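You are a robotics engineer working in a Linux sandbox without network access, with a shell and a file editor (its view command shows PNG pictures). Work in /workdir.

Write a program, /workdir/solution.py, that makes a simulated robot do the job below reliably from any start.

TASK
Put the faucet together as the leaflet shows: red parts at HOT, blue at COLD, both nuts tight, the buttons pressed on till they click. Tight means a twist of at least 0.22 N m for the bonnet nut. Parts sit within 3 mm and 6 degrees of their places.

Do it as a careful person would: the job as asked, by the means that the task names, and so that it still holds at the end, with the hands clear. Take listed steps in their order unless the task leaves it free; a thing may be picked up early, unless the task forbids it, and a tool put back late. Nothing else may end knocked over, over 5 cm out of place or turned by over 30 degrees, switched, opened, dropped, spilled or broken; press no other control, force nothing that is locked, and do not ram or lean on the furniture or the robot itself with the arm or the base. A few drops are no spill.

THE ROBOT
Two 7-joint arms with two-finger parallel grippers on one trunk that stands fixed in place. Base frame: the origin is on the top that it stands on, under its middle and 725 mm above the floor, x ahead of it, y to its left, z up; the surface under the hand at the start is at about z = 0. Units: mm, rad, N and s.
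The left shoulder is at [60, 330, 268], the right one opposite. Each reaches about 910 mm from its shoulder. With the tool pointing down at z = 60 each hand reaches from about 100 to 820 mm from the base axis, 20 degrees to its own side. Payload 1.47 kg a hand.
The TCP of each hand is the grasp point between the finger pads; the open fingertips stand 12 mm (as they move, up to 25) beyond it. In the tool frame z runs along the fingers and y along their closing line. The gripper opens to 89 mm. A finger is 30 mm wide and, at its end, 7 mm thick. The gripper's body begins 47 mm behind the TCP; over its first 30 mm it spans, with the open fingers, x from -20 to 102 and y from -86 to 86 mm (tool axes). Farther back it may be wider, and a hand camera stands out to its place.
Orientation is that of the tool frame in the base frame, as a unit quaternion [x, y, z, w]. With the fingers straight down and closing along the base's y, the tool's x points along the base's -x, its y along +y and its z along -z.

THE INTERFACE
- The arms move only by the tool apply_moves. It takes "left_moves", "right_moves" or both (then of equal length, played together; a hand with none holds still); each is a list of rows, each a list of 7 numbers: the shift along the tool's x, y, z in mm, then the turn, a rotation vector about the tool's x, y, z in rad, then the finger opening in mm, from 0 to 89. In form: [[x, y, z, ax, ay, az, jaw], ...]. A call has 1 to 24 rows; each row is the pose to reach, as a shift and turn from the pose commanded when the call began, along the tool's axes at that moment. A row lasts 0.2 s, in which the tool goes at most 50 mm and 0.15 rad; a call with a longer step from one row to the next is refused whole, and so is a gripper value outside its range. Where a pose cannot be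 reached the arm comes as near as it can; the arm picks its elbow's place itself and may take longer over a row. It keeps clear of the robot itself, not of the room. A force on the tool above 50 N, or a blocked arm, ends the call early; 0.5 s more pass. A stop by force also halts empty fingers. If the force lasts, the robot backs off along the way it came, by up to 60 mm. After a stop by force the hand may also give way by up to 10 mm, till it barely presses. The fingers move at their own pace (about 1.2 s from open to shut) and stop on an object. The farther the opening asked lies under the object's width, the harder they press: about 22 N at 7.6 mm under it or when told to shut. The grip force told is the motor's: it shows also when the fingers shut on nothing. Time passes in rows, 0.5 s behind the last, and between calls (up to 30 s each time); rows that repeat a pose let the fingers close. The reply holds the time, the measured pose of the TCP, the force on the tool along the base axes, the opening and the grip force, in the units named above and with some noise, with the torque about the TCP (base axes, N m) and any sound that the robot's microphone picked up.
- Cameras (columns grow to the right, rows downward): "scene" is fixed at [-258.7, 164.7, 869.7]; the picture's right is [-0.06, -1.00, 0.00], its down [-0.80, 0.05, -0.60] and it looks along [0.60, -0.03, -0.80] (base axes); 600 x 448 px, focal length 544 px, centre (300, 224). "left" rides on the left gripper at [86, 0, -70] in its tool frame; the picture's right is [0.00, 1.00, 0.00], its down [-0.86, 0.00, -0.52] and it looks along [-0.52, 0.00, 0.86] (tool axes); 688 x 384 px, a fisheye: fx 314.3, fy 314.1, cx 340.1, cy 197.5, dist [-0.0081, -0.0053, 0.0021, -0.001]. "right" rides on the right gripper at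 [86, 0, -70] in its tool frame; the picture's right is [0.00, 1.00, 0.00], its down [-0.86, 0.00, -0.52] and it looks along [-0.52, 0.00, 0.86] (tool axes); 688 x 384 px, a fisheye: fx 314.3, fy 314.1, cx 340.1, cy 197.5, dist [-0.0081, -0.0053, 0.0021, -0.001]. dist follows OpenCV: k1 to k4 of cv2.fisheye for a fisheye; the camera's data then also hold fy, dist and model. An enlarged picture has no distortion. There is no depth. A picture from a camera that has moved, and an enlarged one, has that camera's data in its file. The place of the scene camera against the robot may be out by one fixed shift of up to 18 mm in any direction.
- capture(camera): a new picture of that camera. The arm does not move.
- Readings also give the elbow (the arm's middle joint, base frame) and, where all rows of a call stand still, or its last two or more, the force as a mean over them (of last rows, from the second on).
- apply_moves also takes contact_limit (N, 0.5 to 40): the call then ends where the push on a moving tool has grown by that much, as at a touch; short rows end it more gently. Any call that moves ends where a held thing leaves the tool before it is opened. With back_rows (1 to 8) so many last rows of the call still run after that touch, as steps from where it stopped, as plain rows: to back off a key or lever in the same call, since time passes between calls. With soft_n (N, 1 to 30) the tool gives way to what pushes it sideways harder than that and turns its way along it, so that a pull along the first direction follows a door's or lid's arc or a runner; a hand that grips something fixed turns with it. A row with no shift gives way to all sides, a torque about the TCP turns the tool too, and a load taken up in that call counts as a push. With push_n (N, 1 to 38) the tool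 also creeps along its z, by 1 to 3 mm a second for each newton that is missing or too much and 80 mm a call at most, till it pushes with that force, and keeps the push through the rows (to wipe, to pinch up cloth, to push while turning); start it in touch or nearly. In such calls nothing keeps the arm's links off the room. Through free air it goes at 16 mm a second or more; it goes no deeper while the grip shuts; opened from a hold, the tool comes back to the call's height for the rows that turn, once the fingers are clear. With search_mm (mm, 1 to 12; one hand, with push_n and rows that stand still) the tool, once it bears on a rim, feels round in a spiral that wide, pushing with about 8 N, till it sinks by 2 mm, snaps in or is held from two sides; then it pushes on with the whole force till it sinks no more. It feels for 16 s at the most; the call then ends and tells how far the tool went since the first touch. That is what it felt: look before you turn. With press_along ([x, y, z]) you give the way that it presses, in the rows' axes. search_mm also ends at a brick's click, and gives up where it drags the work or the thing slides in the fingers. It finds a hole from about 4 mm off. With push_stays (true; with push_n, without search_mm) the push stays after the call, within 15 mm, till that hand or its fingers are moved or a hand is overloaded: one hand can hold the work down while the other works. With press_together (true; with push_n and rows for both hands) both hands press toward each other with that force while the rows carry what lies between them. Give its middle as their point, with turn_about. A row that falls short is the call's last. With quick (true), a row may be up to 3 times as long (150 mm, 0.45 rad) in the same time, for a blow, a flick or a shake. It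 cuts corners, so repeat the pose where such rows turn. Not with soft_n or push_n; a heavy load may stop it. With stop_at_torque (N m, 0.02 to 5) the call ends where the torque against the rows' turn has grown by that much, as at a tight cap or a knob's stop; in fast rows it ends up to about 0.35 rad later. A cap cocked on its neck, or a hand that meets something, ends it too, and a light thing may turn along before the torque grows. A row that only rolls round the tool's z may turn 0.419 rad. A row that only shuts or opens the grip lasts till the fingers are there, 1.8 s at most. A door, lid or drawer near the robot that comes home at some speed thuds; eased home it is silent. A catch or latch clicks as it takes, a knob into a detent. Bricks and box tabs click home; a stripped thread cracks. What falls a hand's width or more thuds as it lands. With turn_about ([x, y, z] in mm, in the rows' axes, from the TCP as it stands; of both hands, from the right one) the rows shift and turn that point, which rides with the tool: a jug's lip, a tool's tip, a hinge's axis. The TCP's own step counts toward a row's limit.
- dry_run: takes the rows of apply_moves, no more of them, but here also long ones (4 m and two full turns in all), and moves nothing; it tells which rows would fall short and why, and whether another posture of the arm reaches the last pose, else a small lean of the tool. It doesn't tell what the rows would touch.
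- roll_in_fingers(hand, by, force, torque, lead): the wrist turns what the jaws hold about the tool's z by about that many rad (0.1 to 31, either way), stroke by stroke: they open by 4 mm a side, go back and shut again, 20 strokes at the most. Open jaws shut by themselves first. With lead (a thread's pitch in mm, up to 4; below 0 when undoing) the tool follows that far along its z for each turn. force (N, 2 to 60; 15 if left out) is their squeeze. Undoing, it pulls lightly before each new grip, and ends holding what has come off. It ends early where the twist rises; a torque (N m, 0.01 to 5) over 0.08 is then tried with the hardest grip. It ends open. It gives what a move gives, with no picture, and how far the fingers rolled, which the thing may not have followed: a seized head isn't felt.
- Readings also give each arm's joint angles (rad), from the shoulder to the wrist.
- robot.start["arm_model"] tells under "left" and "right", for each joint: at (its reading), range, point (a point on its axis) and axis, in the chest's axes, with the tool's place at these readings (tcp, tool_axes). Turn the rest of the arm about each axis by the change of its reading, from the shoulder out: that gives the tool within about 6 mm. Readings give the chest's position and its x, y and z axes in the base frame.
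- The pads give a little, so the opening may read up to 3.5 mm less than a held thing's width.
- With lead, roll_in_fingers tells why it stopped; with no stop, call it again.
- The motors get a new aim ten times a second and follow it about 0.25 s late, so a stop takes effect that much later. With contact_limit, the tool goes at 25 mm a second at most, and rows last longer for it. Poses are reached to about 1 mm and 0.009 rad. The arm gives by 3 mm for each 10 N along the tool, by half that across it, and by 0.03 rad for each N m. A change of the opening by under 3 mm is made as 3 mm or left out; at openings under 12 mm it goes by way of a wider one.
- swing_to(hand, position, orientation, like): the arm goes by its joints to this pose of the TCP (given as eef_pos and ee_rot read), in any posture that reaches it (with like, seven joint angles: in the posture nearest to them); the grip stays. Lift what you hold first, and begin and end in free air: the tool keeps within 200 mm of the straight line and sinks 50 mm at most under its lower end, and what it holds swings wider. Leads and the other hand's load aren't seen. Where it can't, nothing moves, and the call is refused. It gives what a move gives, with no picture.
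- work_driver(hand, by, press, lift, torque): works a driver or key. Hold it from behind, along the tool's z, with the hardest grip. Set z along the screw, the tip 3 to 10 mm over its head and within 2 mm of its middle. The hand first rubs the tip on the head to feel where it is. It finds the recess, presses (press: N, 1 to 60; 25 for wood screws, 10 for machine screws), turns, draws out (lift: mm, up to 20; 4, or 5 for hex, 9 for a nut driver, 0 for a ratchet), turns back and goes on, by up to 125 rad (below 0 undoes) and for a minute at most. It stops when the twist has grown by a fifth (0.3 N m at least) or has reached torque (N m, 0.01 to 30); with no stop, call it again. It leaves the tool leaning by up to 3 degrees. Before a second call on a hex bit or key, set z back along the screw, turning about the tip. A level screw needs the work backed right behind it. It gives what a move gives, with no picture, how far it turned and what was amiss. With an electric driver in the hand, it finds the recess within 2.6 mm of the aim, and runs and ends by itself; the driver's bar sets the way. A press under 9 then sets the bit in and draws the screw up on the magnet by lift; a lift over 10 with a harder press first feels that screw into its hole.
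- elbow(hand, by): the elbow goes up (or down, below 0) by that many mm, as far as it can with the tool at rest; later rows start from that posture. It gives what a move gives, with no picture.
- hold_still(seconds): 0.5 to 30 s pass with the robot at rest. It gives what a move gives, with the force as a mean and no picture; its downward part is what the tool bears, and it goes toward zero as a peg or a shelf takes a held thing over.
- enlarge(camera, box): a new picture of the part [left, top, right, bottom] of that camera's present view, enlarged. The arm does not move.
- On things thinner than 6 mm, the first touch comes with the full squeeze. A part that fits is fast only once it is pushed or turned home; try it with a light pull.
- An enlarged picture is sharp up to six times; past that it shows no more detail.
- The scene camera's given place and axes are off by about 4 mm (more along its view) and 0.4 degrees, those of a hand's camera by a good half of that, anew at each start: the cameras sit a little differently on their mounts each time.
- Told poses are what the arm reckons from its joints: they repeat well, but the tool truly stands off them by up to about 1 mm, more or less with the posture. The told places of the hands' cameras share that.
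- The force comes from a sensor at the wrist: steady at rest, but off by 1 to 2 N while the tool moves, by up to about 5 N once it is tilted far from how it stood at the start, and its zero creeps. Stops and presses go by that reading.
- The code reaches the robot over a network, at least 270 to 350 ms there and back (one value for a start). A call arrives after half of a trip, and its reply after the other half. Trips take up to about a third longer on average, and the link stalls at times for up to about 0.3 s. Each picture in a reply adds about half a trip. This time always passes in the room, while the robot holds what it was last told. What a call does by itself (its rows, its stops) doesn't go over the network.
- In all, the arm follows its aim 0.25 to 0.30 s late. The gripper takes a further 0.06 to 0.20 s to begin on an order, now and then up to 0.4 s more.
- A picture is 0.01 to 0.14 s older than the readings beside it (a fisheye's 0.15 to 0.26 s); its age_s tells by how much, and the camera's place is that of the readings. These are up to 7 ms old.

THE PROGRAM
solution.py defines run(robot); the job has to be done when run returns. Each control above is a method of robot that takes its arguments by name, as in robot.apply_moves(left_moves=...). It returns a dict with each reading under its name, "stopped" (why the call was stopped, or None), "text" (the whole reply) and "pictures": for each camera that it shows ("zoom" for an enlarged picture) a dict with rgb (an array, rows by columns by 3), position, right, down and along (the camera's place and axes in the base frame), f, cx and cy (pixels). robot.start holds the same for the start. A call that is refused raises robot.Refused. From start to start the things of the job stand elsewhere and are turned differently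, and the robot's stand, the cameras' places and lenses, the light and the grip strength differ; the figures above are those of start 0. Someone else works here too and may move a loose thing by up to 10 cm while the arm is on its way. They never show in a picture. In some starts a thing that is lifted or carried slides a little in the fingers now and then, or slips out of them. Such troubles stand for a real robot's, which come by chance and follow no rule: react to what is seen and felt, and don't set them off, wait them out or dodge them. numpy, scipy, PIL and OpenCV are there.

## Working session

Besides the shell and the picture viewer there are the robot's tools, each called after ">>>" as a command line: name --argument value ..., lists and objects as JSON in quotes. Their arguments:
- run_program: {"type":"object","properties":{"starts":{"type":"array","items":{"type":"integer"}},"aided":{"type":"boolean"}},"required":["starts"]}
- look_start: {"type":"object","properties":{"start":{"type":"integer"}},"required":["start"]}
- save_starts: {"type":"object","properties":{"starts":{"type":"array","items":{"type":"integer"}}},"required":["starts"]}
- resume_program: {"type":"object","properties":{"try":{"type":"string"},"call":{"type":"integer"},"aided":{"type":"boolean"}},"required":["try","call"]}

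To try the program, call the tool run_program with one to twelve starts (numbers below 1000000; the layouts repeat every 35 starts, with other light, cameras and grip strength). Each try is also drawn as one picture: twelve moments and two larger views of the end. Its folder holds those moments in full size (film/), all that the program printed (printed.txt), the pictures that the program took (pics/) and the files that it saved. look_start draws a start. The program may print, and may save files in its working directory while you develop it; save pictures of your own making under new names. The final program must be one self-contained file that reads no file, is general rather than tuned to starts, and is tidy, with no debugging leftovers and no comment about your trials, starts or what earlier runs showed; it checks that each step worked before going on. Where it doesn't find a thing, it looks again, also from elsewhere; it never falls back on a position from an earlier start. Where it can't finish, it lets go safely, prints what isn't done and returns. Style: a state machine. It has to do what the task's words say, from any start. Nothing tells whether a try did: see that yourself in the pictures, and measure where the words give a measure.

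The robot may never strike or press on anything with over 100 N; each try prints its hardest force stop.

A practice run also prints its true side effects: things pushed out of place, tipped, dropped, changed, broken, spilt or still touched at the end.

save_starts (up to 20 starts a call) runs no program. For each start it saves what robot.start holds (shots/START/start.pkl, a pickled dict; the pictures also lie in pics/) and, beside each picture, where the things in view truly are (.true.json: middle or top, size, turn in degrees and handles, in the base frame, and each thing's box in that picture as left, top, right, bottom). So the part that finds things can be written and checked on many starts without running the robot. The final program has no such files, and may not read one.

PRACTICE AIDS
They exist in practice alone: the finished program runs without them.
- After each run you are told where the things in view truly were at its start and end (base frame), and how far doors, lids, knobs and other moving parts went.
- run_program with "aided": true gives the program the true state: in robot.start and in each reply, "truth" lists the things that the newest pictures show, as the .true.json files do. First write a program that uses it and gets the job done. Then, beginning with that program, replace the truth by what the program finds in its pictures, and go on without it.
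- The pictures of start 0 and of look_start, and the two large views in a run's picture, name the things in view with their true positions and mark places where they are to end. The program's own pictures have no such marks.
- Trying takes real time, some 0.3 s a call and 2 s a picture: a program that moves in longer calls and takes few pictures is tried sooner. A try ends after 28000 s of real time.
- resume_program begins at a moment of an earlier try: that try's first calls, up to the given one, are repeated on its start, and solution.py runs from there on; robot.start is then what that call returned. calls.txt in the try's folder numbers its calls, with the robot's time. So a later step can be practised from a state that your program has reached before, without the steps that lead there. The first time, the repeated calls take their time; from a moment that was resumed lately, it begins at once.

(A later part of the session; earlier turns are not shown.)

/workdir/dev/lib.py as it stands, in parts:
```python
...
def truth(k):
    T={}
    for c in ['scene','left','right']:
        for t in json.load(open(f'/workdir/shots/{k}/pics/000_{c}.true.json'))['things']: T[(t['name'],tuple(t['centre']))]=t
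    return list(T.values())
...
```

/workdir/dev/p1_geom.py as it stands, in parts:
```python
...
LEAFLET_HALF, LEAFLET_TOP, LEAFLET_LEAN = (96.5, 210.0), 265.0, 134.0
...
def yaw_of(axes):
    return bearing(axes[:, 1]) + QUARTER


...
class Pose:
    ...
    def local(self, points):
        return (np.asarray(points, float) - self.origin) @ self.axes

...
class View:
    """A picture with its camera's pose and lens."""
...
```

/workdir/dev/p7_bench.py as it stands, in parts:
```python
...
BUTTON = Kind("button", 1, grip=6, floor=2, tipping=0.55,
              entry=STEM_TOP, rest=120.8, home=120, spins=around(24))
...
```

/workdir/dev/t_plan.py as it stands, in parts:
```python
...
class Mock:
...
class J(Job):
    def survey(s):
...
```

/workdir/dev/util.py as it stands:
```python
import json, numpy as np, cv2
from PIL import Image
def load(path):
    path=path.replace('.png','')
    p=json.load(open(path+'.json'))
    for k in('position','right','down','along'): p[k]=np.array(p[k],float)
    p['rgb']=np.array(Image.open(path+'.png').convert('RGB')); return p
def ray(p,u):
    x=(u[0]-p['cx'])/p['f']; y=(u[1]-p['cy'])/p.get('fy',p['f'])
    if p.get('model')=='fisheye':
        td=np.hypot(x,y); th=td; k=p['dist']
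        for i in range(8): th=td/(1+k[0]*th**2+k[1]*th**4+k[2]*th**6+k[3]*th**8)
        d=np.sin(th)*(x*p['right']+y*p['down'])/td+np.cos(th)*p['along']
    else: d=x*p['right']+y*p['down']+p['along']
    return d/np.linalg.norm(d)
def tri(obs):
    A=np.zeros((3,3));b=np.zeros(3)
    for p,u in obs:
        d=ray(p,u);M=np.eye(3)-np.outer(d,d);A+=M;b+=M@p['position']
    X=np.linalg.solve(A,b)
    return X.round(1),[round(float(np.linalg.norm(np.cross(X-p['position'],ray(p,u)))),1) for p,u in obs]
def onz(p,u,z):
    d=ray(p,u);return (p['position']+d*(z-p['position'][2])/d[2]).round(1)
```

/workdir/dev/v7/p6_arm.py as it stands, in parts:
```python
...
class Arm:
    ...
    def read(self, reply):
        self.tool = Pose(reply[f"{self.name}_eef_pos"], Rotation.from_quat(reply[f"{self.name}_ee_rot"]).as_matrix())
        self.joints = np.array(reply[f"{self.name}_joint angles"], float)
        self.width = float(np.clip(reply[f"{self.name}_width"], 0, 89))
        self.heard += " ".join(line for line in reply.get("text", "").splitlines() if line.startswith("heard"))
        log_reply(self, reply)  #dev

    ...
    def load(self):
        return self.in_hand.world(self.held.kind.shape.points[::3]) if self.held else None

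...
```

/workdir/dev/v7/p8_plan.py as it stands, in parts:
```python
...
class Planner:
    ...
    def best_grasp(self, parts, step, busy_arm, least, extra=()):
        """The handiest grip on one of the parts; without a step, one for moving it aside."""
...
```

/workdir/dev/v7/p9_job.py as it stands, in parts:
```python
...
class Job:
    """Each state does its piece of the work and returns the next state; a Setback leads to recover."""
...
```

View /workdir/pics/z.png

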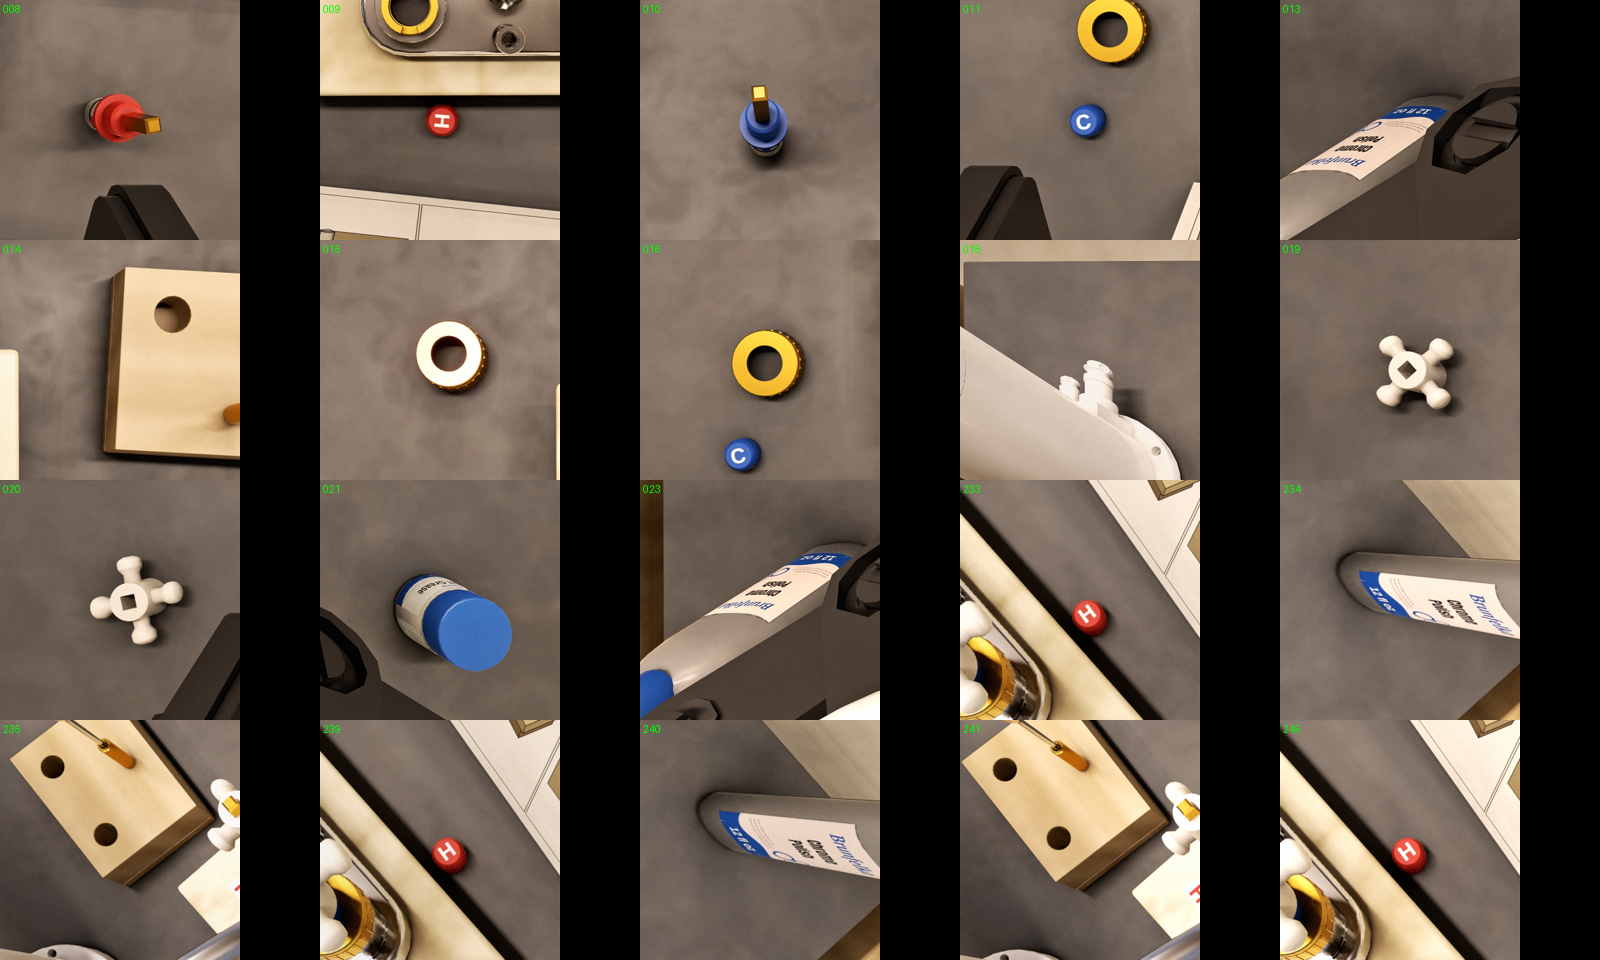

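```bash
cd /workdir/dev; cat p7_bench.py; cat t_plan.py; cat lib.py
```

```text
# --------------------------------------------------------------------------
# What is known of the bench
# --------------------------------------------------------------------------

class Kind:
    """How a kind of part is gripped, and the heights of its foot on the way to its place.

    There are count of them in each colour.
    grip and floor are heights on the part: the pads' middle, and the lowest place for the fingertips.
    Let go at a tilt of up to tipping, it falls upright. It enters its place at entry, comes to rest at
    rest and ends at home, turned by one of spins against the faucet. There the fingertips can feel its
    top when they are open by straddle. Holds are further points, each with its width, by which it can
    be got out of a tight spot."""

    def __init__(self, name, count, *, grip, floor, tipping, entry, rest, home, spins, straddle=0, holds=()):
        self.name, self.shape, self.count = name, SHAPES[name], count
        self.grip, self.floor, self.tipping, self.holds = grip, floor, tipping, holds
        self.entry, self.rest, self.home, self.spins, self.straddle = entry, rest, home, spins, straddle
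        self.gripped = self.shape.points if name == "handle" else self.shape.pieces[-1][1]


STEM_TOP = 125.0
CARTRIDGE = Kind("cartridge", 1, grip=60, floor=42, tipping=0.06, holds=[(5 * UP, 20)],
                 entry=SEAT_TOP, rest=56.2, home=56.2, spins=(QUARTER, -QUARTER))
NUT = Kind("nut", 2, grip=7, floor=2, tipping=0.7,
           entry=STEM_TOP, rest=76.8, home=72.6, spins=around(4), straddle=27)
HANDLE = Kind("handle", 2, grip=15, floor=2, tipping=0.35, holds=[(knob, 13.8) for knob in circle(29, 15, around(4))],
              entry=STEM_TOP, rest=96, home=96, spins=around(4), straddle=15)
BUTTON = Kind("button", 1, grip=6, floor=2, tipping=0.55,
              entry=STEM_TOP, rest=120.8, home=120, spins=around(24))
ROD = Kind("rod", 1, grip=76, floor=45, tipping=0, holds=[(z * UP, 4.2) for z in (45, 25, 5)],
           entry=TUBE_TOP, rest=56, home=56, spins=around(12))
KINDS = (CARTRIDGE, NUT, HANDLE, BUTTON, ROD)


class Part:
    """Ground is the height of the top that a part lies over, and level that of its own lowest point.

    Merit tells how well it has been made out; a mounted part sits at its place on the faucet, but not home."""

    def __init__(self, kind, paint, pose, ground=0.0, sleeved=False):
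        self.kind, self.paint, self.pose, self.ground, self.level = kind, paint, pose, ground, ground
        self.looks = SHAPES["rod in sleeve"] if sleeved else kind.shape
        self.lettered = self.has_room = self.mounted = self.doubted = False
        self.merit = 0.0

    def __str__(self):
        return f"{self.paint or ''} {self.kind.name}".strip()

    def middle(self):
        return self.pose.world(self.kind.shape.middle)

    def upright(self):
        return self.pose.tilt() < 0.2

    def engaged(self):
        """Whether it sits in or on its place, short of home."""
        return self.mounted and self.level < self.kind.home + 12

    def level_axis(self):
        """Whether it stands on its foot or on its head."""
        return math.sin(self.pose.tilt()) < 0.2

    def solids(self, margin):
        pieces = [self.pose.world(points) for _, points in self.kind.shape.pieces]
        if self.kind is HANDLE and self.level_axis():
            frame = Frame(at_height(self.pose.origin, 0), bearing(self.pose.axes[:, 0]))
            return [Solid(frame, (0, 0), half, np.vstack(pieces)[:, 2].max() + 1, radius + margin)
                    for half, radius in (((0, 0), 12), ((22, 0), 7), ((0, 22), 7))]
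        return [column(p.mean(0), np.linalg.norm((p - p.mean(0))[:, :2], axis=1).max() + margin, p[:, 2].max() + 1)
                for p in ([np.vstack(pieces)] if self.kind is HANDLE else pieces[-3:])]


class Step:
    """One part to be put in place, on the HOT or COLD side or (the rod) between them."""

    def __init__(self, kind, side, label):
        self.kind, self.side, self.label = kind, side, label
        self.paint = {"HOT": "red", "COLD": "blue"}[label] if kind in (CARTRIDGE, BUTTON) else None
        self.setbacks, self.searches, self.regrips, self.shunned = 0, 0, 0, []

    def __str__(self):
        return f"{self.paint or ''} {self.kind.name} at {self.label}".strip()

    def place(self, faucet, z):
        return faucet.world([0 if self.side else ROD_BEHIND, self.side * SEAT_OFFSET, z])

    def result(self, faucet):
        return Part(self.kind, self.paint, Pose(self.place(faucet, self.kind.home), faucet.axes))

    def takes(self, part):
        return part.kind is self.kind and part.paint == self.paint

    def shuns(self, part):
        """Whether an earlier go at this spot has failed, and the part has been found there anew since."""
        return any(grasp.part is not part and apart(grasp.part.middle(), part.middle()) < 8 for grasp in self.shunned)


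class Bench:
    def __init__(self, faucet, leaflet, block, looks):
        self.faucet, self.leaflet, self.block = faucet, leaflet, block
        self.loose, self.placed, self.strangers, self.used = [], [], [], []
        self.rod_in_sleeve, self.allowance = True, 10
        corners = leaflet.world([[-LEAFLET_HALF[0], side * LEAFLET_HALF[1], 0] for side in (1, -1)])
        self.back = faucet.local(corners)[:, 0].min()
        self.points = np.dstack([*np.meshgrid(GRID_X, GRID_Y, indexing="ij"), np.zeros((len(GRID_X), len(GRID_Y)))])
        table = plan_view(looks, lambda look: look.table, 0.0, np.nanmax)
        gaps = Room(self.furniture() + self.wall()).distances(self.points.reshape(-1, 3)).reshape(table.shape)
        self.bare = (table > 0.5) & (gaps > 0)
        self.open_ground = (gaps > 8) & (GRID_X[:, None] > -60)
        self.unseen = self.open_ground.copy()

    def board(self):
        return Solid(self.faucet, BOARD_MIDDLE, np.add(BOARD_HALF, 1), BOARD_TOP)

    def wooden(self):
        return [self.board(), Solid(self.block, (0, 0), np.add(BLOCK_HALF, 4), BLOCK_TOP)]

    def stand(self, margin):
        return Solid(self.leaflet, (0, 0), np.add(LEAFLET_HALF, margin), LEAFLET_TOP + margin, lean=LEAFLET_LEAN)

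    def wall(self):
        return [Solid(self.faucet, (self.back - 1000, 0), (1000, 3000), 3000)]

    def furniture(self):
        return TRUNK + self.wooden() + [self.stand(self.allowance)] + faucet_solids(self.faucet)

    def solids(self):
        sleeve = [column(self.block.world([*BLOCK_ROD, 0]), 12, 41)]
        placed = [solid for part in self.placed for solid in part.solids(0.5)]
        return self.furniture() + self.wall() + sleeve + self.strangers + placed

    def closeup(self, arm, point, half, paint):
        """An enlarged view of the surroundings of a point."""
        view = arm.view(arm.enlarge(point, half))
        known = [solid for part in self.placed for solid in part.solids(2)]
        known += [column(self.faucet.world([0, side * SEAT_OFFSET, 0]), 17, SEAT_TOP, 66) for side in (1, -1)]
        known = Room(known + [self.stand(6)]).shade(view) & (arm.held is None)
        screens = Room(self.wooden() + faucet_solids(self.faucet))
        return Closeup(view, paint, arm.fingers_in(view), Room(self.wooden()).shade(view), known, screens)

    def levels(self, view, pixel):
        """The places at which a thing at this pixel may lie: on the table, the board or the block."""
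        tops = [Room([solid]) for solid in self.wooden()]
        places = [at_height(view.on_level(pixel, level + 10), level) for level in (0.0, BOARD_TOP, BLOCK_TOP)]
        found = [place for place, top in zip(places[1:], tops) if top.distances([place - 5 * UP])[0] < 0]
        return found + [places[0]] * bool(Room(self.wooden()).distances([places[0]])[0] > -15)

    def bears(self, part):
        """Whether the part lies on the top that it is taken to lie on, and not inside the wood."""
        middle = part.middle()
        if part.ground == 0:
            return Room(self.wooden()).distances([middle])[0] > -4
        return Room(self.wooden()).distances([at_height(middle, part.ground - 8)])[0] < 4

    def tops(self):
        """Spots that cover the top of the board, and spots that cover that of the block."""
        return ([self.faucet.world([x, y, BOARD_TOP]) for x in (62, -12) for y in (0, 76, -76)],
                [self.block.world([x, 0, BLOCK_TOP]) for x in (35, -35)])

    def note_rod(self):
        looks = SHAPES["rod in sleeve"]
        pose = looks.resting(np.eye(3), self.block.world([*BLOCK_ROD, BLOCK_TOP]))
        self.loose.append(Part(ROD, None, pose, BLOCK_TOP, sleeved=True))

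    def enter(self, part):
        """Lists a loose part in place of whatever was made out less well at that spot."""
        rivals = [other for other in self.loose
                  if other.paint == part.paint and apart(other.middle(), part.middle()) < 24]
        if all(other.doubted or other.merit < part.merit for other in rivals):
            self.loose = [other for other in self.loose if other not in rivals] + [part]
            note("found", part, part.middle(), round(math.degrees(part.pose.tilt())))  #dev

    def missing(self, kind, paint):
        """How many such parts have yet to be found."""
        return kind.count - sum(part.kind is kind and part.paint == paint for part in self.loose + self.placed)

    def stock(self, step):
        """The loose parts to choose from for a step: one that is in its way, or else the best made out."""
        parts = sorted(filter(step.takes, self.loose), key=lambda part: -part.merit)
        return [part for part in parts if part.mounted] or parts[:len(parts) + self.missing(step.kind, step.paint)]

    def note_stranger(self, view, pixel):
        """Keeps the hand away from a thing of unknown height that shows at a pixel."""
        if Room(self.furniture()).distances([view.on_level(pixel, 0.0)])[0] > 50 and len(self.strangers) < 24:
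            self.strangers += [column(view.on_level(pixel, z), 35, z + 25) for z in (40, 105, 170)]

    def free_places(self, room, shoulder, hint):
        """Bare spots of the table within easy reach: the roomiest, least used and nearest to the hint first."""
        spots = self.points[::5, ::5][ndimage.binary_erosion(self.bare, iterations=12)[::5, ::5]]
        gaps = np.minimum(room.distances(spots + 5 * UP), room.distances(spots + 90 * UP))
        cost = 0.5 * np.linalg.norm(spots[:, :2] - hint[:2], axis=1) + 5 * np.maximum(110 - gaps, 0)
        cost += 3 * np.maximum(np.abs(np.linalg.norm(spots[:, :2] - shoulder[:2], axis=1) - 460) - 110, 0)
        cost += 3 * np.maximum(200 - spots[:, 0], 0)
        cost += sum(60 * (np.linalg.norm(spots - spot, axis=1) < 110) for spot in self.used)
        places = []
        for spot in spots[np.argsort(cost)]:
            if len(places) < 8 and all(apart(spot, place) > 70 for place in places):
                places.append(spot)
        return places

    def spot(self, look, feet):
        """Pixels of blobs that may be loose parts, each with the (kind, paint) that it could be and its area."""
        view = look.view
        never = Room(TRUNK + feet + [self.stand(6)]).shade(view)
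        faucet = Room(faucet_solids(self.faucet) + [s for part in self.placed for s in part.solids(3)] + [
            Solid(self.faucet, (LABEL_AHEAD, side * SEAT_OFFSET), np.add(LABEL_HALF, 4), BOARD_TOP, bottom=BOARD_TOP)
            for side in (1, -1)] + [column(self.block.world([*BLOCK_ROD, 0]), 16, 85, BLOCK_TOP)]).shade(view)
        wood = cv2.dilate(Room(self.wooden()).shade(view).astype(np.uint8), np.ones((5, 5))) > 0
        grey = np.clip(80 * look.value, 0, 255).astype(np.uint8)
        close, wide = (cv2.medianBlur(grey, size) / 80 for size in (31, 71))
        pale = look.white & ~wood & (look.value > np.minimum(1.2 * wide, 1.9))
        odd = (np.abs(look.value - close) > 0.3 * close) & look.seen & ~wood
        classes = [(look.red, 50, [(CARTRIDGE, "red"), (BUTTON, "red")]),
                   (look.blue, 50, [(CARTRIDGE, "blue"), (BUTTON, "blue")]),
                   (look.brass, 200, [(NUT, None)]),
                   (pale, 200, [(HANDLE, None), (NUT, None)])]
        if not self.rod_in_sleeve:
            classes.append((odd, 40, [(ROD, None)]))
        blobs = []
        for mask, least, kinds in classes:
            mask = cv2.morphologyEx((mask & ~never & ~faucet).astype(np.uint8), cv2.MORPH_CLOSE, np.ones((5, 5)))
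            stats, pixels = cv2.connectedComponentsWithStats(mask)[2:]
            for (_, _, width, height, area), pixel in zip(stats[1:], pixels[1:]):
                place = view.on_level(pixel, 10.0)
                scale = view.scale(place)
                if (least < area / scale ** 2 < 6000 and max(width, height) / scale < 120 and view.shows(pixel, 8)
                        and view.rays(pixel)[2] < -0.55 and self.faucet.local(place)[0] > self.back):
                    blobs.append((pixel, kinds, area / scale ** 2))
        pixels = view.project(self.points)
        shown = sample((look.seen & ~never & ~faucet & ~wood).astype(np.uint8), pixels) > 0
        self.unseen &= ~(shown & view.shows(pixels, 20) & (unit(self.points - view.position)[..., 2] < -0.65))
        return blobs

    def knows(self, view, pixel):
        for part in (part for part in self.loose if not part.doubted):
            ends = view.project(part.pose.world(np.linspace(0, part.kind.shape.height, 6)[:, None] * UP))
            if np.linalg.norm(ends - pixel, axis=1).min() < (part.kind.shape.radius + 7) * view.scale(part.pose.origin):
                return True
        return False

    def next_sight(self, hint, spread):
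        """The middle of the likeliest ground that hasn't been seen, or None."""
        weight = np.exp(-np.sum((self.points[..., :2] - hint[:2]) ** 2, -1) / spread ** 2)
        weight += 0.01 * near(self.faucet.origin, 600)
        gain = ndimage.gaussian_filter(self.unseen * weight, 15) * self.unseen
        if gain.max() < 0.002:
            return None
        place = self.points[np.unravel_index(np.argmax(gain), gain.shape)]
        self.unseen &= ~near(place, 40)
        return place


from lib import *
import time
class Refused(Exception): pass
class Mock:
    Refused=Refused
    def __init__(s,k):
        s.start=pickle.load(open(f'/workdir/shots/{k}/start.pkl','rb')); s.start.pop('truth',None); s.st={k:v for k,v in s.start.items() if k.startswith(('left_','right_'))}; s.t=0; s.swings=0; s.job=None; s.bad=[]
    def rep(s,**k): return dict(s.st,time_s=s.t,stopped=None,text='',**k) if 'stopped' not in k else dict(s.st,time_s=s.t,**k)
    def put(s,h,p,R,q): s.st[h+'_eef_pos']=np.array(p); s.st[h+'_ee_rot']=Rotation.from_matrix(R).as_quat(); s.st[h+'_joint angles']=q
    def swing_to(s,hand,position,orientation,like):
        s.t+=1.2+1.0*np.abs(np.array(like)-s.st[hand+'_joint angles']).max(); s.swings+=1; s.put(hand,position,Rotation.from_quat(orientation).as_matrix(),np.array(like)); return s.rep()
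    def apply_moves(s,left_moves=None,right_moves=None,**o):
        h='left' if left_moves else 'right'; rows=np.array(left_moves or right_moves); arm=s.job.arms[h=='right']
        d=np.diff(np.vstack([np.zeros(7),rows]),axis=0); assert np.linalg.norm(d[:,:3],axis=1).max()<=50 and np.linalg.norm(d[:,3:6],axis=1).max()<=.15 and len(rows)<=24
        g=arm.aim.carrying(Pose(rows[-1,:3],turn(rows[-1,3:6]))); stop=None
        if 'contact_limit' in o and arm.held and apart(g.carrying(arm.in_hand).origin,s.job.step.place(arm.faucet,0))<3 and len(rows)>5: g=g.moved(5*UP); stop='touch'
        q=arm.chain.posture(g.origin,g.axes,arm.joints)
        if q is None: s.bad.append(('unreach',g.origin)); q=arm.joints
        s.put(h,g.origin,g.axes,q); s.t+=.8+.2*len(rows)
        j=rows[-1,6]; s.st[h+'_width']=j if j else s.job.grasp.width
        return s.rep(stopped=stop,text='')
    def roll_in_fingers(s,hand,**k): s.st[hand+'_width']=58; s.t+=90; return dict(s.rep(stopped='twist',text='fingers rolled: 19'),**{'fingers rolled':19})
    def hold_still(s,**k): return s.rep()
NAMES={'cartridge':CARTRIDGE,'nut':NUT,'handle':HANDLE,'button':BUTTON,'rod':ROD}
class J(Job):
    def survey(s):
        looks=[Colours(v) for v in survey_views(s.k)]
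        for arm in s.arms:
            axes=pointing_down(math.pi,LOOK_DOWN); st=Pose([330,arm.sign*170,540]-axes@arm.mount.origin,axes); arm.swing(st,arm.posture(st))
        F,hot=find_faucet(looks); Lf=find_leaflet(looks,F); B=find_block(looks,near(F.origin,600)&~near(F.world([25,0,0]),120))
        s.bench=Bench(F,Lf,B,looks); sides=((hot,'HOT'),(-hot,'COLD')); s.mover=Mover(s.robot,s.arms,s.bench); s.planner=Planner(s.mover)
        s.steps=[Step(kind,*side) for kind in KINDS[:-1] for side in sides]+[Step(ROD,0,'the middle')]; s.bench.note_rod()
        for t in truth(s.k):
            n=t['name'].split(); kind=NAMES.get(n[-1])
            if kind and kind is not ROD:
                ax=spin(math.radians(t['yaw'])) if not t['tilt'] else spin(math.radians(-55))@turn([0,math.radians(t['tilt']),0])
                p=Part(kind,n[0] if n[0] in('red','blue') else None,kind.shape.resting(ax,at_height(t['centre'],0))); p.lettered=kind is BUTTON; s.bench.loose.append(p)
        return s.sight_seats
    def seats_by(s,arm):
        F=s.bench.faucet; out=bearing(F.origin-arm.chain.shoulder)
        for yaw,h in ((135,230),(45,165),(-45,165),(-135,230)):
            tool=Pose(F.world([0,0,h]),pointing_down(out+arm.sign*math.radians(yaw)))
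            if fits(arm,s.mover.room(),tool,89,15) is None: print('   calib pose bad',arm.name,yaw)
            else: s.mover.travel(arm,tool)
        return np.zeros(6),F
    def sight_part(s,*a): pass
    def sight_grip(s,*a): pass
    def inspect(s,arm): arm.held.pose=arm.tool.carrying(arm.in_hand)
    def excess(s): return 0
    def captive(s,arm): return True
    def check(s):
        s.arm.held and s.arm.let_go(); s.mover.rise(s.arm,CRUISE+8); s.bench.placed.append(s.part); s.steps.pop(0); return s.choose
    def search(s): return s.finish
    def pick(s):
        g=s.grasp; s.out.append('%s%s%s(%.0f)'%(g.arm.name[0].upper(),g.part.kind.name[0],'' if g.direct() else ' p%.0f s%.0f'%(math.degrees(g.pitch),g.shift),g.gap)); return Job.pick(s)
def go(k,edit=None):
    t=time.time(); r=Mock(k); j=J(r); j.k=k; j.out=[]; r.job=j; st=j.survey
    while st:
        try: st=st()
        except Setback as e: st=j.after(e)
        if edit and j.bench: edit(j); edit=None
    print(k,' '.join(j.out),'sim %.0f swings %d cpu %.0f'%(r.t,r.swings,time.time()-t),r.bad or '')
if __name__=='__main__':
    for k in map(int,sys.argv[1:]): go(k)
import glob,pickle,json,sys,os
from util import load
for _f in sorted(glob.glob('/workdir/dev/p[0-9]_*.py')): exec(compile(open(_f).read(),_f,'exec'))
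from PIL import Image
os.environ.setdefault('DEVLOG','/tmp/devlog.txt'); exec(open('/workdir/dev/devlog.py').read())
np.set_printoptions(precision=2,suppress=True,linewidth=200)
def truth(k):
    T={}
    for c in ['scene','left','right']:
        for t in json.load(open(f'/workdir/shots/{k}/pics/000_{c}.true.json'))['things']: T[(t['name'],tuple(t['centre']))]=t
    return list(T.values())
def save(name,im): Image.fromarray(im).save('/workdir/pics/'+name+'.png')
def tile(ims,cols):
    h=max(i.shape[0] for i in ims);w=max(i.shape[1] for i in ims)
    S=np.zeros((h*((len(ims)+cols-1)//cols),w*cols,3),np.uint8)
    for i,m in enumerate(ims):
        if m.ndim==2: m=np.dstack([m]*3)
        S[i//cols*h:i//cols*h+m.shape[0],i%cols*w:i%cols*w+m.shape[1]]=m
    return S
def survey_views(k):
    d=(glob.glob(f'/workdir/runs/006_start{k}')+glob.glob(f'/workdir/runs/007_start{k}'))[0]
    s=pickle.load(open(f'/workdir/shots/{k}/start.pkl','rb'))
    return [View(s['pictures'][c]) for c in('left','right')]+[View(load(sorted(glob.glob(d+f'/pics/*_{c}.png'))[-1])) for c in('left','right')]
def corrected(v,p):
    w=View.__new__(View); w.__dict__=dict(v.__dict__); p=np.array(p); w.position=v.position+v.axes@p[:3]; w.axes=v.axes@turn(p[3:6]); return w
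def draw(v,im,P,col=(0,255,0),closed=True):
    cv2.polylines(im,[np.round(v.project(P)*16).astype(np.int32)],closed,col,1,cv2.LINE_AA,4)
CAL0=[2.08,-1.26,-0.66,0,np.radians(.09),0]; F0=Frame([376.08,48.54,0],np.radians(135.1))
CAL19=[-1.1989, 1.807, 2.8013, 0.0063, -0.0028, -0.001]; F19=Frame([375.3,49.74,0],2.3557)
def outl(im,lab,col=(0,255,0)):
    e=(lab!=np.roll(lab,1,0))|(lab!=np.roll(lab,1,1)); im=im.copy(); im[e]=col; return im
def crop(im,u,h):
    x,y=int(u[0]),int(u[1]); p=cv2.copyMakeBorder(im,h,h,h,h,cv2.BORDER_CONSTANT); return p[y:y+2*h,x:x+2*h]
def gam(im,g=.7): return (255*(im/255.)**g).astype(np.uint8)

def show_fit(v,shape,pose,txt='',h=None,size=400,g=.7):
    im=gam(v.rgb,g).copy(); P,N=outline(shape,pose,v)
    for u in v.project(P): cv2.circle(im,(int(round(u[0]*16)),int(round(u[1]*16))),12,(0,255,0),-1,cv2.LINE_AA,4)
    c=pose.world(shape.middle); h=h or int(v.scale(c)*(shape.size+6))
    im=cv2.resize(crop(im,np.clip(v.project(c),0,v.size-1),h),(size,size),interpolation=cv2.INTER_AREA if 2*h>size else cv2.INTER_CUBIC)
    for i,t in enumerate(txt.split('\n')): cv2.putText(im,t,(3,13+14*i),0,.42,(255,255,0),1,cv2.LINE_AA)
    return im


def zooms(run):
    d='/workdir/runs/'+run; Z=pickle.load(open(d+'/zooms.pkl','rb')); fs=sorted(glob.glob(d+'/pics/*zoom*.png'))
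    if len(Z)!=len(fs): print('zoom count differs',run,len(Z),len(fs))
    for z,f in zip(Z,fs):
        z['file']=f; z['tool']=Pose(*z['tool'])
    return Z[:len(fs)]
def zpic(z):
    p=load(z['file'])
    if 'mount' in z: p['position']=z['tool'].origin+camera_axes(p)@(z['mount'][0]@z['mount'][1])
    return p
def zview(z):
    v=corrected_view(zpic(z),z['tool'].axes,z['err'])
    a=Arm.__new__(Arm); a.width=z['width']; a.tool=z['tool']
    return v,a.fingers_in(v)

def drops(pattern='014_*'):
    out=[]
    for d in sorted(glob.glob('/workdir/runs/'+pattern)):
        if not os.path.exists(d+'/drops.pkl'): continue
        run=d.split('/')[-1]; rec=pickle.load(open(d+'/drops.pkl','rb')); Z={z['n']:z for z in zooms(run)}
        for i,e in enumerate(rec['drops']):
            if e['centre'] is None or e['centre'][2]<0: continue
            e.update(run=run,i=i,z=Z.get(e['zoom']),F=Frame(*rec['faucet']),B=Frame(*rec['block']),L=Frame(*rec['leaflet']),centre=np.array(e['centre'],float),k=int(run.split('start')[1]))
            e['tag']='%s.%d %s'%(run.split('start')[1],i,e['kind']); out.append(e)
    return out

KIND={k.name:k for k in KINDS}
def fake_bench(F,B,L):
    b=Bench.__new__(Bench); b.faucet,b.block,b.leaflet=F,B,L; b.loose=[];b.placed=[];b.strangers=[]; b.rod_in_sleeve=False; b.allowance=10
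    b.back=F.local(L.world([[-LEAFLET_HALF[0],s*LEAFLET_HALF[1],0] for s in(1,-1)]))[:,0].min()
    b.points=np.dstack([*np.meshgrid(GRID_X,GRID_Y,indexing="ij"),np.zeros((len(GRID_X),len(GRID_Y)))]); b.unseen=np.ones(b.points.shape[:2],bool); return b
def fake_arm(z,held=None):
    a=Arm.__new__(Arm); a.width=z['width']; a.tool=z['tool']; a.mount_error=z['err']; a.held=held; a.enlarge=lambda *x:zpic(z); return a
```

>>> save_starts --starts '[20,21,22,23,24,25,26,27,28,29,30,31]'

```text
shots/20: start.pkl, pics/000_scene.true.json, pics/000_right.true.json, pics/000_left.true.json
shots/21: start.pkl, pics/000_scene.true.json, pics/000_right.true.json, pics/000_left.true.json
shots/22: start.pkl, pics/000_scene.true.json, pics/000_right.true.json, pics/000_left.true.json
shots/23: start.pkl, pics/000_scene.true.json, pics/000_right.true.json, pics/000_left.true.json
shots/24: start.pkl, pics/000_scene.true.json, pics/000_right.true.json, pics/000_left.true.json
shots/25: start.pkl, pics/000_scene.true.json, pics/000_right.true.json, pics/000_left.true.json
shots/26: start.pkl, pics/000_scene.true.json, pics/000_right.true.json, pics/000_left.true.json
shots/27: start.pkl, pics/000_scene.true.json, pics/000_right.true.json, pics/000_left.true.json
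shots/28: start.pkl, pics/000_scene.true.json, pics/000_right.true.json, pics/000_left.true.json
shots/29: start.pkl, pics/000_scene.true.json, pics/000_right.true.json, pics/000_left.true.json
shots/30: start.pkl, pics/000_scene.true.json, pics/000_right.true.json, pics/000_left.true.json
shots/31: start.pkl, pics/000_scene.true.json, pics/000_right.true.json, pics/000_left.true.json
```

```bash
cd /workdir/dev; cat p5_room.py; cat p6_arm.py
```

```text
# --------------------------------------------------------------------------
# What stands in the way, and the room that the hand needs
# --------------------------------------------------------------------------

class Solid:
    """An upright box with rounded corners; its +x face may lean back by that many mm."""

    def __init__(self, frame, middle, half, top, rounding=0.0, bottom=-1000.0, lean=0.0):
        self.frame = Frame(frame.world([*middle, 0.0]), frame.yaw)
        self.half, self.top, self.rounding, self.bottom, self.lean = half, top, rounding, bottom, lean

    def corners(self):
        rim = np.clip(circle(math.sqrt(2), 0.0, around(32))[:, :2], -1, 1) * self.half
        rim = rim + circle(self.rounding, 0.0, around(32))[:, :2]
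        upper = np.column_stack([np.minimum(rim[:, 0], self.half[0] + self.rounding - self.lean), rim[:, 1]])
        return self.frame.world(np.vstack([np.column_stack([ring, np.full(32, z)])
                                           for ring, z in ((rim, max(self.bottom, 0.0)), (upper, self.top))]))


def column(place, radius, top, bottom=-1000.0):
    return Solid(Frame(at_height(place, 0), 0), (0, 0), (0, 0), top, radius, bottom)


class Room:
    def __init__(self, solids):
        self.solids = solids
        self.table = np.array([[*s.frame.origin[:2], math.cos(s.frame.yaw), math.sin(s.frame.yaw), *s.half,
                                s.rounding, s.top, s.bottom, s.lean / s.top] for s in solids], np.float32).T

    def distances(self, points):
        """From each point to the nearest solid; below 0 inside one."""
        middle_x, middle_y, cos, sin, half_x, half_y, rounding, top, bottom, lean = self.table
        x, y, z = np.asarray(points, np.float32).T[:, :, None]
        x, y = (x - middle_x) * cos + (y - middle_y) * sin, (y - middle_y) * cos - (x - middle_x) * sin
        out_x, out_y = np.maximum((x + lean * z - half_x) / np.hypot(1, lean), -x - half_x), np.abs(y) - half_y
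        level = beyond(out_x, out_y) - rounding
        return beyond(level, np.maximum(z - top, bottom - z)).min(1)

    def shade(self, view):
        """The pixels of a view that the solids cover."""
        canvas = np.zeros(view.rgb.shape[:2], np.uint8)
        for solid in self.solids:
            corners = solid.corners()
            corners = corners[unit(corners - view.position) @ view.axes[:, 2] > 0.05]
            if len(corners) > 2:
                fill_hull(canvas, view.project(corners), 1)
        return canvas > 0


def beyond(a, b):
    return np.sqrt(np.maximum(a, 0) ** 2 + np.maximum(b, 0) ** 2) + np.minimum(np.maximum(a, b), 0)


BASE = Frame((0, 0, 0), 0)
TRUNK = [column((0, 0), 52, 66), Solid(BASE, (-14, 0), (98, 30), 103, bottom=78),
         Solid(BASE, (-100, 0), (132, 0), 900, rounding=22, lean=243)]


def faucet_solids(faucet):
    solids = [Solid(faucet, (0, 0), (27, 81), 53), column(faucet.world([ROD_BEHIND, 0, 0]), 7.5, TUBE_TOP + 1)]
    solids += [Solid(faucet, (middle, 0), (half, 4), top, 6.5, bottom) for middle, half, top, bottom in (
        (4, 4, 97, 0), (23, 3, 106, 70), (48, 11, 115, 84), (86, 16, 124, 85))]
    for side in (1, -1):
        seat = faucet.world([0, side * SEAT_OFFSET, 0])
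        solids += [column(seat, 21, 70), column(seat, 16, SEAT_TOP + 1)]
    return solids


def lattice(low, high, step):
    """Points on the faces of a box."""
    points = np.stack(np.meshgrid(*[np.linspace(a, b, math.ceil((b - a) / step) + 1) for a, b in zip(low, high)]), -1)
    points = points.reshape(-1, 3)
    return points[np.any((points == low) | (points == high), axis=1)]


HAND_BODY = np.vstack([
    lattice((-20, -52, -100), (27, 52, -47), 18), lattice((-34, -55, -160), (34, 55, -100), 34),
    lattice((-54, -22, -122), (-29, 22, -82), 22), lattice((45, -24, -115), (109, 24, -50), 17),
    lathe((48, -160), (48, -210), (48, -260), sides=10)])
LINK_RADIUS = 58.0


def tip_depth(width):
    """How far the fingertips stand beyond the TCP."""
    return float(np.interp(width, (0, 8, 20, 38, 60, 89), (24.3, 24.9, 25.1, 24.2, 20.9, 12.3)))


def finger_pieces(width):
    """Both fingers as convex pieces in the tool's frame."""
    inner, tip = width / 2, tip_depth(width)
    knuckle = np.array([0.0, *(np.interp(width, (20, 46, 89), way) for way in ((61, 72, 86), (-47, -54, -72)))])
    pivot = np.array([0.0, inner + 22, tip - 42])
    link = np.vstack([*(np.linspace(pivot, knuckle, 5) + [x, 0, 0] for x in (-10, 10)),
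                      cuboid((-10, inner + 7, -47), (10, inner + 30, -47))])
    pieces = [lattice((-15, inner, tip - 50), (15, inner + 7, tip), 10),
              lattice((-10, inner + 7, tip - 45), (10, inner + 15, tip - 9), 12), link]
    return pieces + [piece * [1, -1, 1] for piece in pieces]


@functools.lru_cache(maxsize=64)
def hand_points(width):
    return np.vstack(finger_pieces(width) + [HAND_BODY])


# --------------------------------------------------------------------------
# An arm with its gripper and camera
# --------------------------------------------------------------------------

class Setback(Exception):
    """A step went otherwise than planned."""


class Dropped(Setback):
    """The part has left the fingers."""


class Arm:
    def __init__(self, robot, name, sign):
        self.robot, self.name, self.sign = robot, name, sign
        self.chain = Chain(robot.start["arm_model"][name], np.array(robot.start["chest position"], float), sign)
        self.held = self.in_hand = self.held_width = self.faucet = None
        self.parked, self.at_rest = False, True
        self.heard = ""
        self.read(robot.start)
        self.aim, self.jaw = self.tool, self.width
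        self.lens = robot.start["pictures"][name]
        self.mount = self.tool.inverse().carrying(Pose(self.lens["position"], camera_axes(self.lens)))
        self.mount_error = np.zeros(6)

    def read(self, reply):
        self.tool = Pose(reply[f"{self.name}_eef_pos"], Rotation.from_quat(reply[f"{self.name}_ee_rot"]).as_matrix())
        self.joints = np.array(reply[f"{self.name}_joint angles"], float)
        self.width = float(np.clip(reply[f"{self.name}_width"], 0, 89))
        self.heard += " ".join(line for line in reply.get("text", "").splitlines() if line.startswith("heard"))
        log_reply(self, reply)  #dev

    def arrive(self, reply, goal):
        """Takes in the reply to a move; tells whether the tool got there."""
        self.read(reply)
        self.parked = self.at_rest = False
        ended = reply["stopped"] or goal is None
        miss = np.inf if ended else max(self.tool.distance_to(goal), 80 * self.tool.angle_to(goal))
        self.aim = goal if miss < 1.6 else self.tool
        if self.held and "left the tool" in (reply["stopped"] or ""):
            self.read(self.robot.hold_still(seconds=1.0))
        if self.held and self.jaw == 0 and self.width < 0.6 * self.held_width:
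            raise Dropped(f"the {self.held} left the fingers")
        return miss < 4

    def settle(self):
        if not self.at_rest:
            self.read(self.robot.hold_still(seconds=0.5))
            self.at_rest = True

    def swing(self, goal, joints):
        note("swing", self.name, goal.origin, np.degrees([yaw_of(goal.axes), math.pi - goal.tilt()]))  #dev
        reply = self.robot.swing_to(hand=self.name, position=goal.origin.tolist(), like=joints.tolist(),
                                    orientation=Rotation.from_matrix(goal.axes).as_quat().tolist())
        if not self.arrive(reply, goal):
            raise Setback(f"the {self.name} arm's swing ended short: {reply['stopped']}")

    def rows(self, poses):
        back = self.aim.inverse()
        return [[*step.origin.tolist(), *rotvec(step.axes).tolist(), float(self.jaw)]
                for step in map(back.carrying, poses)]

    def follow(self, poses, **options):
        """Goes through the poses; tells whether it reached the last."""
        while poses:
            part, poses = poses[:24], poses[24:]
            note("move", self.name, part[-1].origin, self.jaw, options)  #dev
            reply = self.robot.apply_moves(**{f"{self.name}_moves": self.rows(part)}, **options)
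            if not self.arrive(reply, None if "push_n" in options else part[-1]):
                return False
        return True

    def way(self, goal, step=30.0, start=None):
        """Poses along the straight line to the goal."""
        start = start or self.aim
        shift, rotation = goal.origin - start.origin, rotvec(goal.axes @ start.axes.T)
        count = max(1, math.ceil(max(np.linalg.norm(shift) / step, np.linalg.norm(rotation) / 0.12)))
        return [start.turned(rotation * k / count, start.origin).moved(shift * k / count) for k in range(1, count + 1)]

    def go(self, goal, step=30.0, **options):
        return self.follow(self.way(goal, step), **options)

    def grip(self, jaw):
        if jaw == 0 or abs(jaw - self.width) >= 3:
            self.jaw = jaw
            self.follow([self.aim])

    def let_go(self):
        self.held = None
        self.grip(float(np.clip(self.width + PLAY, 22, 89)))

    def push(self, force, rows=3, **options):
        """Presses straight down."""
        if self.aim.axes[2, 2] > -0.99:
            options["press_along"] = (-self.aim.axes[2]).tolist()
        self.follow([self.aim] * rows, push_n=force, **options)

    def screw(self, by, **options):
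        """Turns what lies between the jaws along its thread; returns how far, and why it stopped."""
        lead = math.copysign(THREAD_LEAD, by)
        reply = self.robot.roll_in_fingers(hand=self.name, by=by, force=20, lead=lead, **options)
        self.held = None
        self.arrive(reply, None)
        self.jaw = self.width
        note("turned", reply["stopped"], "|", [line for line in reply["text"].splitlines() if "rolled" in line])  #dev
        return abs(reply["fingers rolled"]), reply["stopped"] or ""

    def posture(self, goal):
        return self.chain.posture(goal.origin, goal.axes)

    def links(self, joints):
        """The middles of balls that fill the arm from the shoulder on, and the tool's pose."""
        points, axes, tcp, tool_axes = self.chain.forward(joints)
        inward = -self.sign * axes[1]
        balls = [np.linspace(points[1] + 60 * inward, points[2], 4), np.linspace(points[3], points[4], 7),
                 points[3] + np.outer((40, -40), axes[3]), points[5] + np.outer((30, -30), axes[5])]
        return np.vstack(balls), Pose(tcp, tool_axes)

    def clearance(self, room, joints, width, load=None):
        """The least gap between the room's solids and the arm, the hand or the points of its load."""
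        (_, *balls), tool = self.links(joints)
        points = hand_points(round(width))
        gaps = room.distances(np.vstack([balls, tool.world(points if load is None else np.vstack([points, load]))]))
        return min(gaps[:len(balls)].min() - LINK_RADIUS, gaps[len(balls):].min())

    def load(self):
        return self.in_hand.world(self.held.kind.shape.points[::3]) if self.held else None

    def solids(self, joints):
        balls, tool = self.links(joints)
        balls = np.vstack([balls, tool.world([[0, 0, -20], [0, 0, -100], [0, 0, -200], [60, 0, -90]])])
        return [column(ball, LINK_RADIUS, ball[2] + LINK_RADIUS, ball[2] - LINK_RADIUS) for ball in balls]

    def foot(self):
        return column(self.chain.shoulder, 64, 200)

    def view(self, picture):
        return corrected_view(picture, self.tool.axes, self.mount_error)

    def capture(self):
        return self.view(self.robot.capture(camera=self.name)["pictures"][self.name])

    def enlarge(self, point, half):
        """A picture of the surroundings of a point; its place is reckoned from the tool's, which moves go by."""
        self.settle()
        camera = self.tool.carrying(self.mount)
        wide = View(self.lens, camera.origin, camera.axes)
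        reach = int(np.clip(half * wide.scale(point), 24, 190))
        x, y = np.clip(wide.project(point), reach, wide.size - reach).astype(int).tolist()
        box = [x - reach, y - reach, x + reach, y + reach]
        picture = self.robot.enlarge(camera=self.name, box=box)["pictures"]["zoom"]
        log_zoom(self, picture, point)  #dev
        return dict(picture, position=self.tool.origin + camera_axes(picture) @ (self.mount.origin @ self.mount.axes))

    def fingers_in(self, view):
        canvas = np.zeros(view.rgb.shape[:2], np.uint8)
        for piece in finger_pieces(self.width):
            fill_hull(canvas, view.project(self.tool.world(piece)), 1)
        return cv2.dilate(canvas, np.ones((7, 7)))


def corrected_view(picture, tool_axes, error):
    """The view of a camera that sits off its told place by a shift and a turn in the tool's axes."""
    axes = turn(tool_axes @ error[3:6]) @ camera_axes(picture)
    return View(picture, picture["position"] + tool_axes @ error[:3], axes)


def calibrate(sightings, faucet):
    """The camera's mounting error and the faucet's frame that suit the sightings of the seats, or None."""
    def misses(values):
        frame, found = Frame([*values[6:8], 0.0], values[8]), []
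        for picture, tool_axes, side, pixel in sightings:
            view = corrected_view(picture, tool_axes, values)
            seat = frame.world([0, side * SEAT_OFFSET, SEAT_TOP])
            found.append((view.project(seat) - pixel) / view.scale(seat))
        return np.array(found)

    def costs(values, trust):
        return np.concatenate([(trust * misses(values)).ravel() / 0.22, values[:3] / 2.3, values[3:6] / 0.003])

    fit, trust = np.array([0.0] * 6 + [*faucet.origin[:2], faucet.yaw]), 1.0
    for _ in range(4):
        fit = least_squares(costs, fit, args=(trust,), x_scale=[1] * 3 + [0.005] * 3 + [1, 1, 0.01]).x
        errors = np.linalg.norm(misses(fit), axis=1, keepdims=True)
        trust = 1 / np.hypot(1, errors / 0.3)
    note("calibrate", fit[:3], fit[3:6] * 1000, fit[6:8], np.degrees(fit[8]), errors.ravel())  #dev
    return (fit[:6], Frame([*fit[6:8], 0.0], fit[8])) if np.sum(errors < 0.6) >= 7 else None
```

```bash
cd /workdir/dev; python3 - <<'E'
import re
s=open('lib.py').read()
s=s.replace("""    d=(glob.glob(f'/workdir/runs/006_start{k}')+glob.glob(f'/workdir/runs/007_start{k}'))[0]
""","""    d=(glob.glob(f'/workdir/runs/006_start{k}')+glob.glob(f'/workdir/runs/007_start{k}')+glob.glob(f'/workdir/runs/021_start{k}'))[0]
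    if '021' in d:
        s=pickle.load(open(f'/workdir/shots/{k}/start.pkl','rb'))
        return [View(s['pictures'][c]) for c in('left','right')]+[View(load(sorted(glob.glob(d+f'/pics/*_{c}.png'))[1])) for c in('left','right')]
""")
open('lib.py','w').write(s)
E
cat > t_28.py <<'E'
from t_plan import *
k=int(sys.argv[1])
r=Mock(k); j=J(r); j.k=k; j.out=[]; r.job=j; j.survey()
F,Lf=j.bench.faucet,j.bench.leaflet
print('faucet',F.origin,np.degrees(F.yaw),'leaflet',Lf.origin,np.degrees(Lf.yaw),LEAFLET_HALF,LEAFLET_TOP,LEAFLET_LEAN)
for t in truth(k): print(t['name'],t['centre'],t.get('size'),t.get('yaw'),'local',F.local(np.array(t['centre'],float)),'leaf',Lf.local(np.array(t['centre'],float)))
for a in j.arms: a.faucet=F
for p in j.bench.loose:
    if p.kind is BUTTON and p.paint=='red':
        for j.bench.allowance,m in Job.MARGINS:
            g=j.planner.best_grasp([p],None,None,m)
            print(j.bench.allowance,m,g and (g.arm.name,np.degrees([yaw_of(g.tool.axes),g.pitch]),g.shift,g.gap))
E
OMP_NUM_THREADS=1 timeout 300 python3 t_28.py 28; OMP_NUM_THREADS=1 timeout 300 python3 t_plan.py 28
```

```text
faucet [328. 200.   0.] 180.0 leaflet [552. 248.   0.] 174.0 (96.5, 210.0) 265.0 134.0
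red cartridge [381.0, 395.0, 34.0] [28.0, 28.0, 69.0] 9.0 local [ -53. -195.   34.] leaf [ 185.43 -128.32   34.  ]
cross handle [236.0, -148.0, 12.0] [56.0, 56.0, 24.0] 41.0 local [ 92. 348.  12.] leaf [272.88 426.86  12.  ]
blue cartridge [129.0, 141.0, 34.0] [28.0, 28.0, 69.0] -85.0 local [199.  59.  34.] leaf [409.5  150.63  34.  ]
cross handle [411.0, -144.0, 12.0] [56.0, 56.0, 24.0] 102.0 local [-83. 344.  12.] leaf [ 99.25 404.59  12.  ]
pop-up rod [267.0, 454.0, 45.0] [14.0, 14.0, 80.0] -93.0 local [  61. -254.   45.] leaf [ 304.97 -175.08   45.  ]
bonnet nut [208.0, 13.0, 7.0] [38.0, 38.0, 14.0] 161.0 local [120. 187.   7.] leaf [317.55 269.67   7.  ]
red index button [398.0, 165.0, 6.0] [19.0, 19.0, 12.0] -5.0 local [-70.  35.   6.] leaf [144.48  98.64   6.  ]
bonnet nut [340.0, -3.0, 7.0] [38.0, 38.0, 14.0] -8.0 local [-12. 203.   7.] leaf [184.6  271.79   7.  ]
blue index button [395.0, -19.0, 6.0] [19.0, 19.0, 12.0] 102.0 local [-67. 219.   6.] leaf [128.23 281.95   6.  ]
leaflet [550.0, 242.0, 133.0] [420.0, 193.0, 265.0] -96.0 local [-222.  -42.  133.] leaf [  1.36   6.18 133.  ]
drilled block [237.0, 456.0, 20.0] [140.0, 110.0, 40.0] -93.0 local [  91. -256.   20.] leaf [ 335.02 -173.93   20.  ]
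10 1.5 ('left', array([190.,   8.]), -7, np.float32(7.2943726))
3 0.5 ('left', array([190.,   8.]), -7, np.float32(7.2943726))
1 -1.5 ('left', array([190.,   8.]), -7, np.float32(7.2943726))
The faucet is put together.
28 Rb p8 s-7(7) Lc(23) Rc(26) Rn(36) Rn(32) Rh(63) Rh(75) Rb(22) Rb(33) Lr(25) sim 473 swings 53 cpu 10 
```

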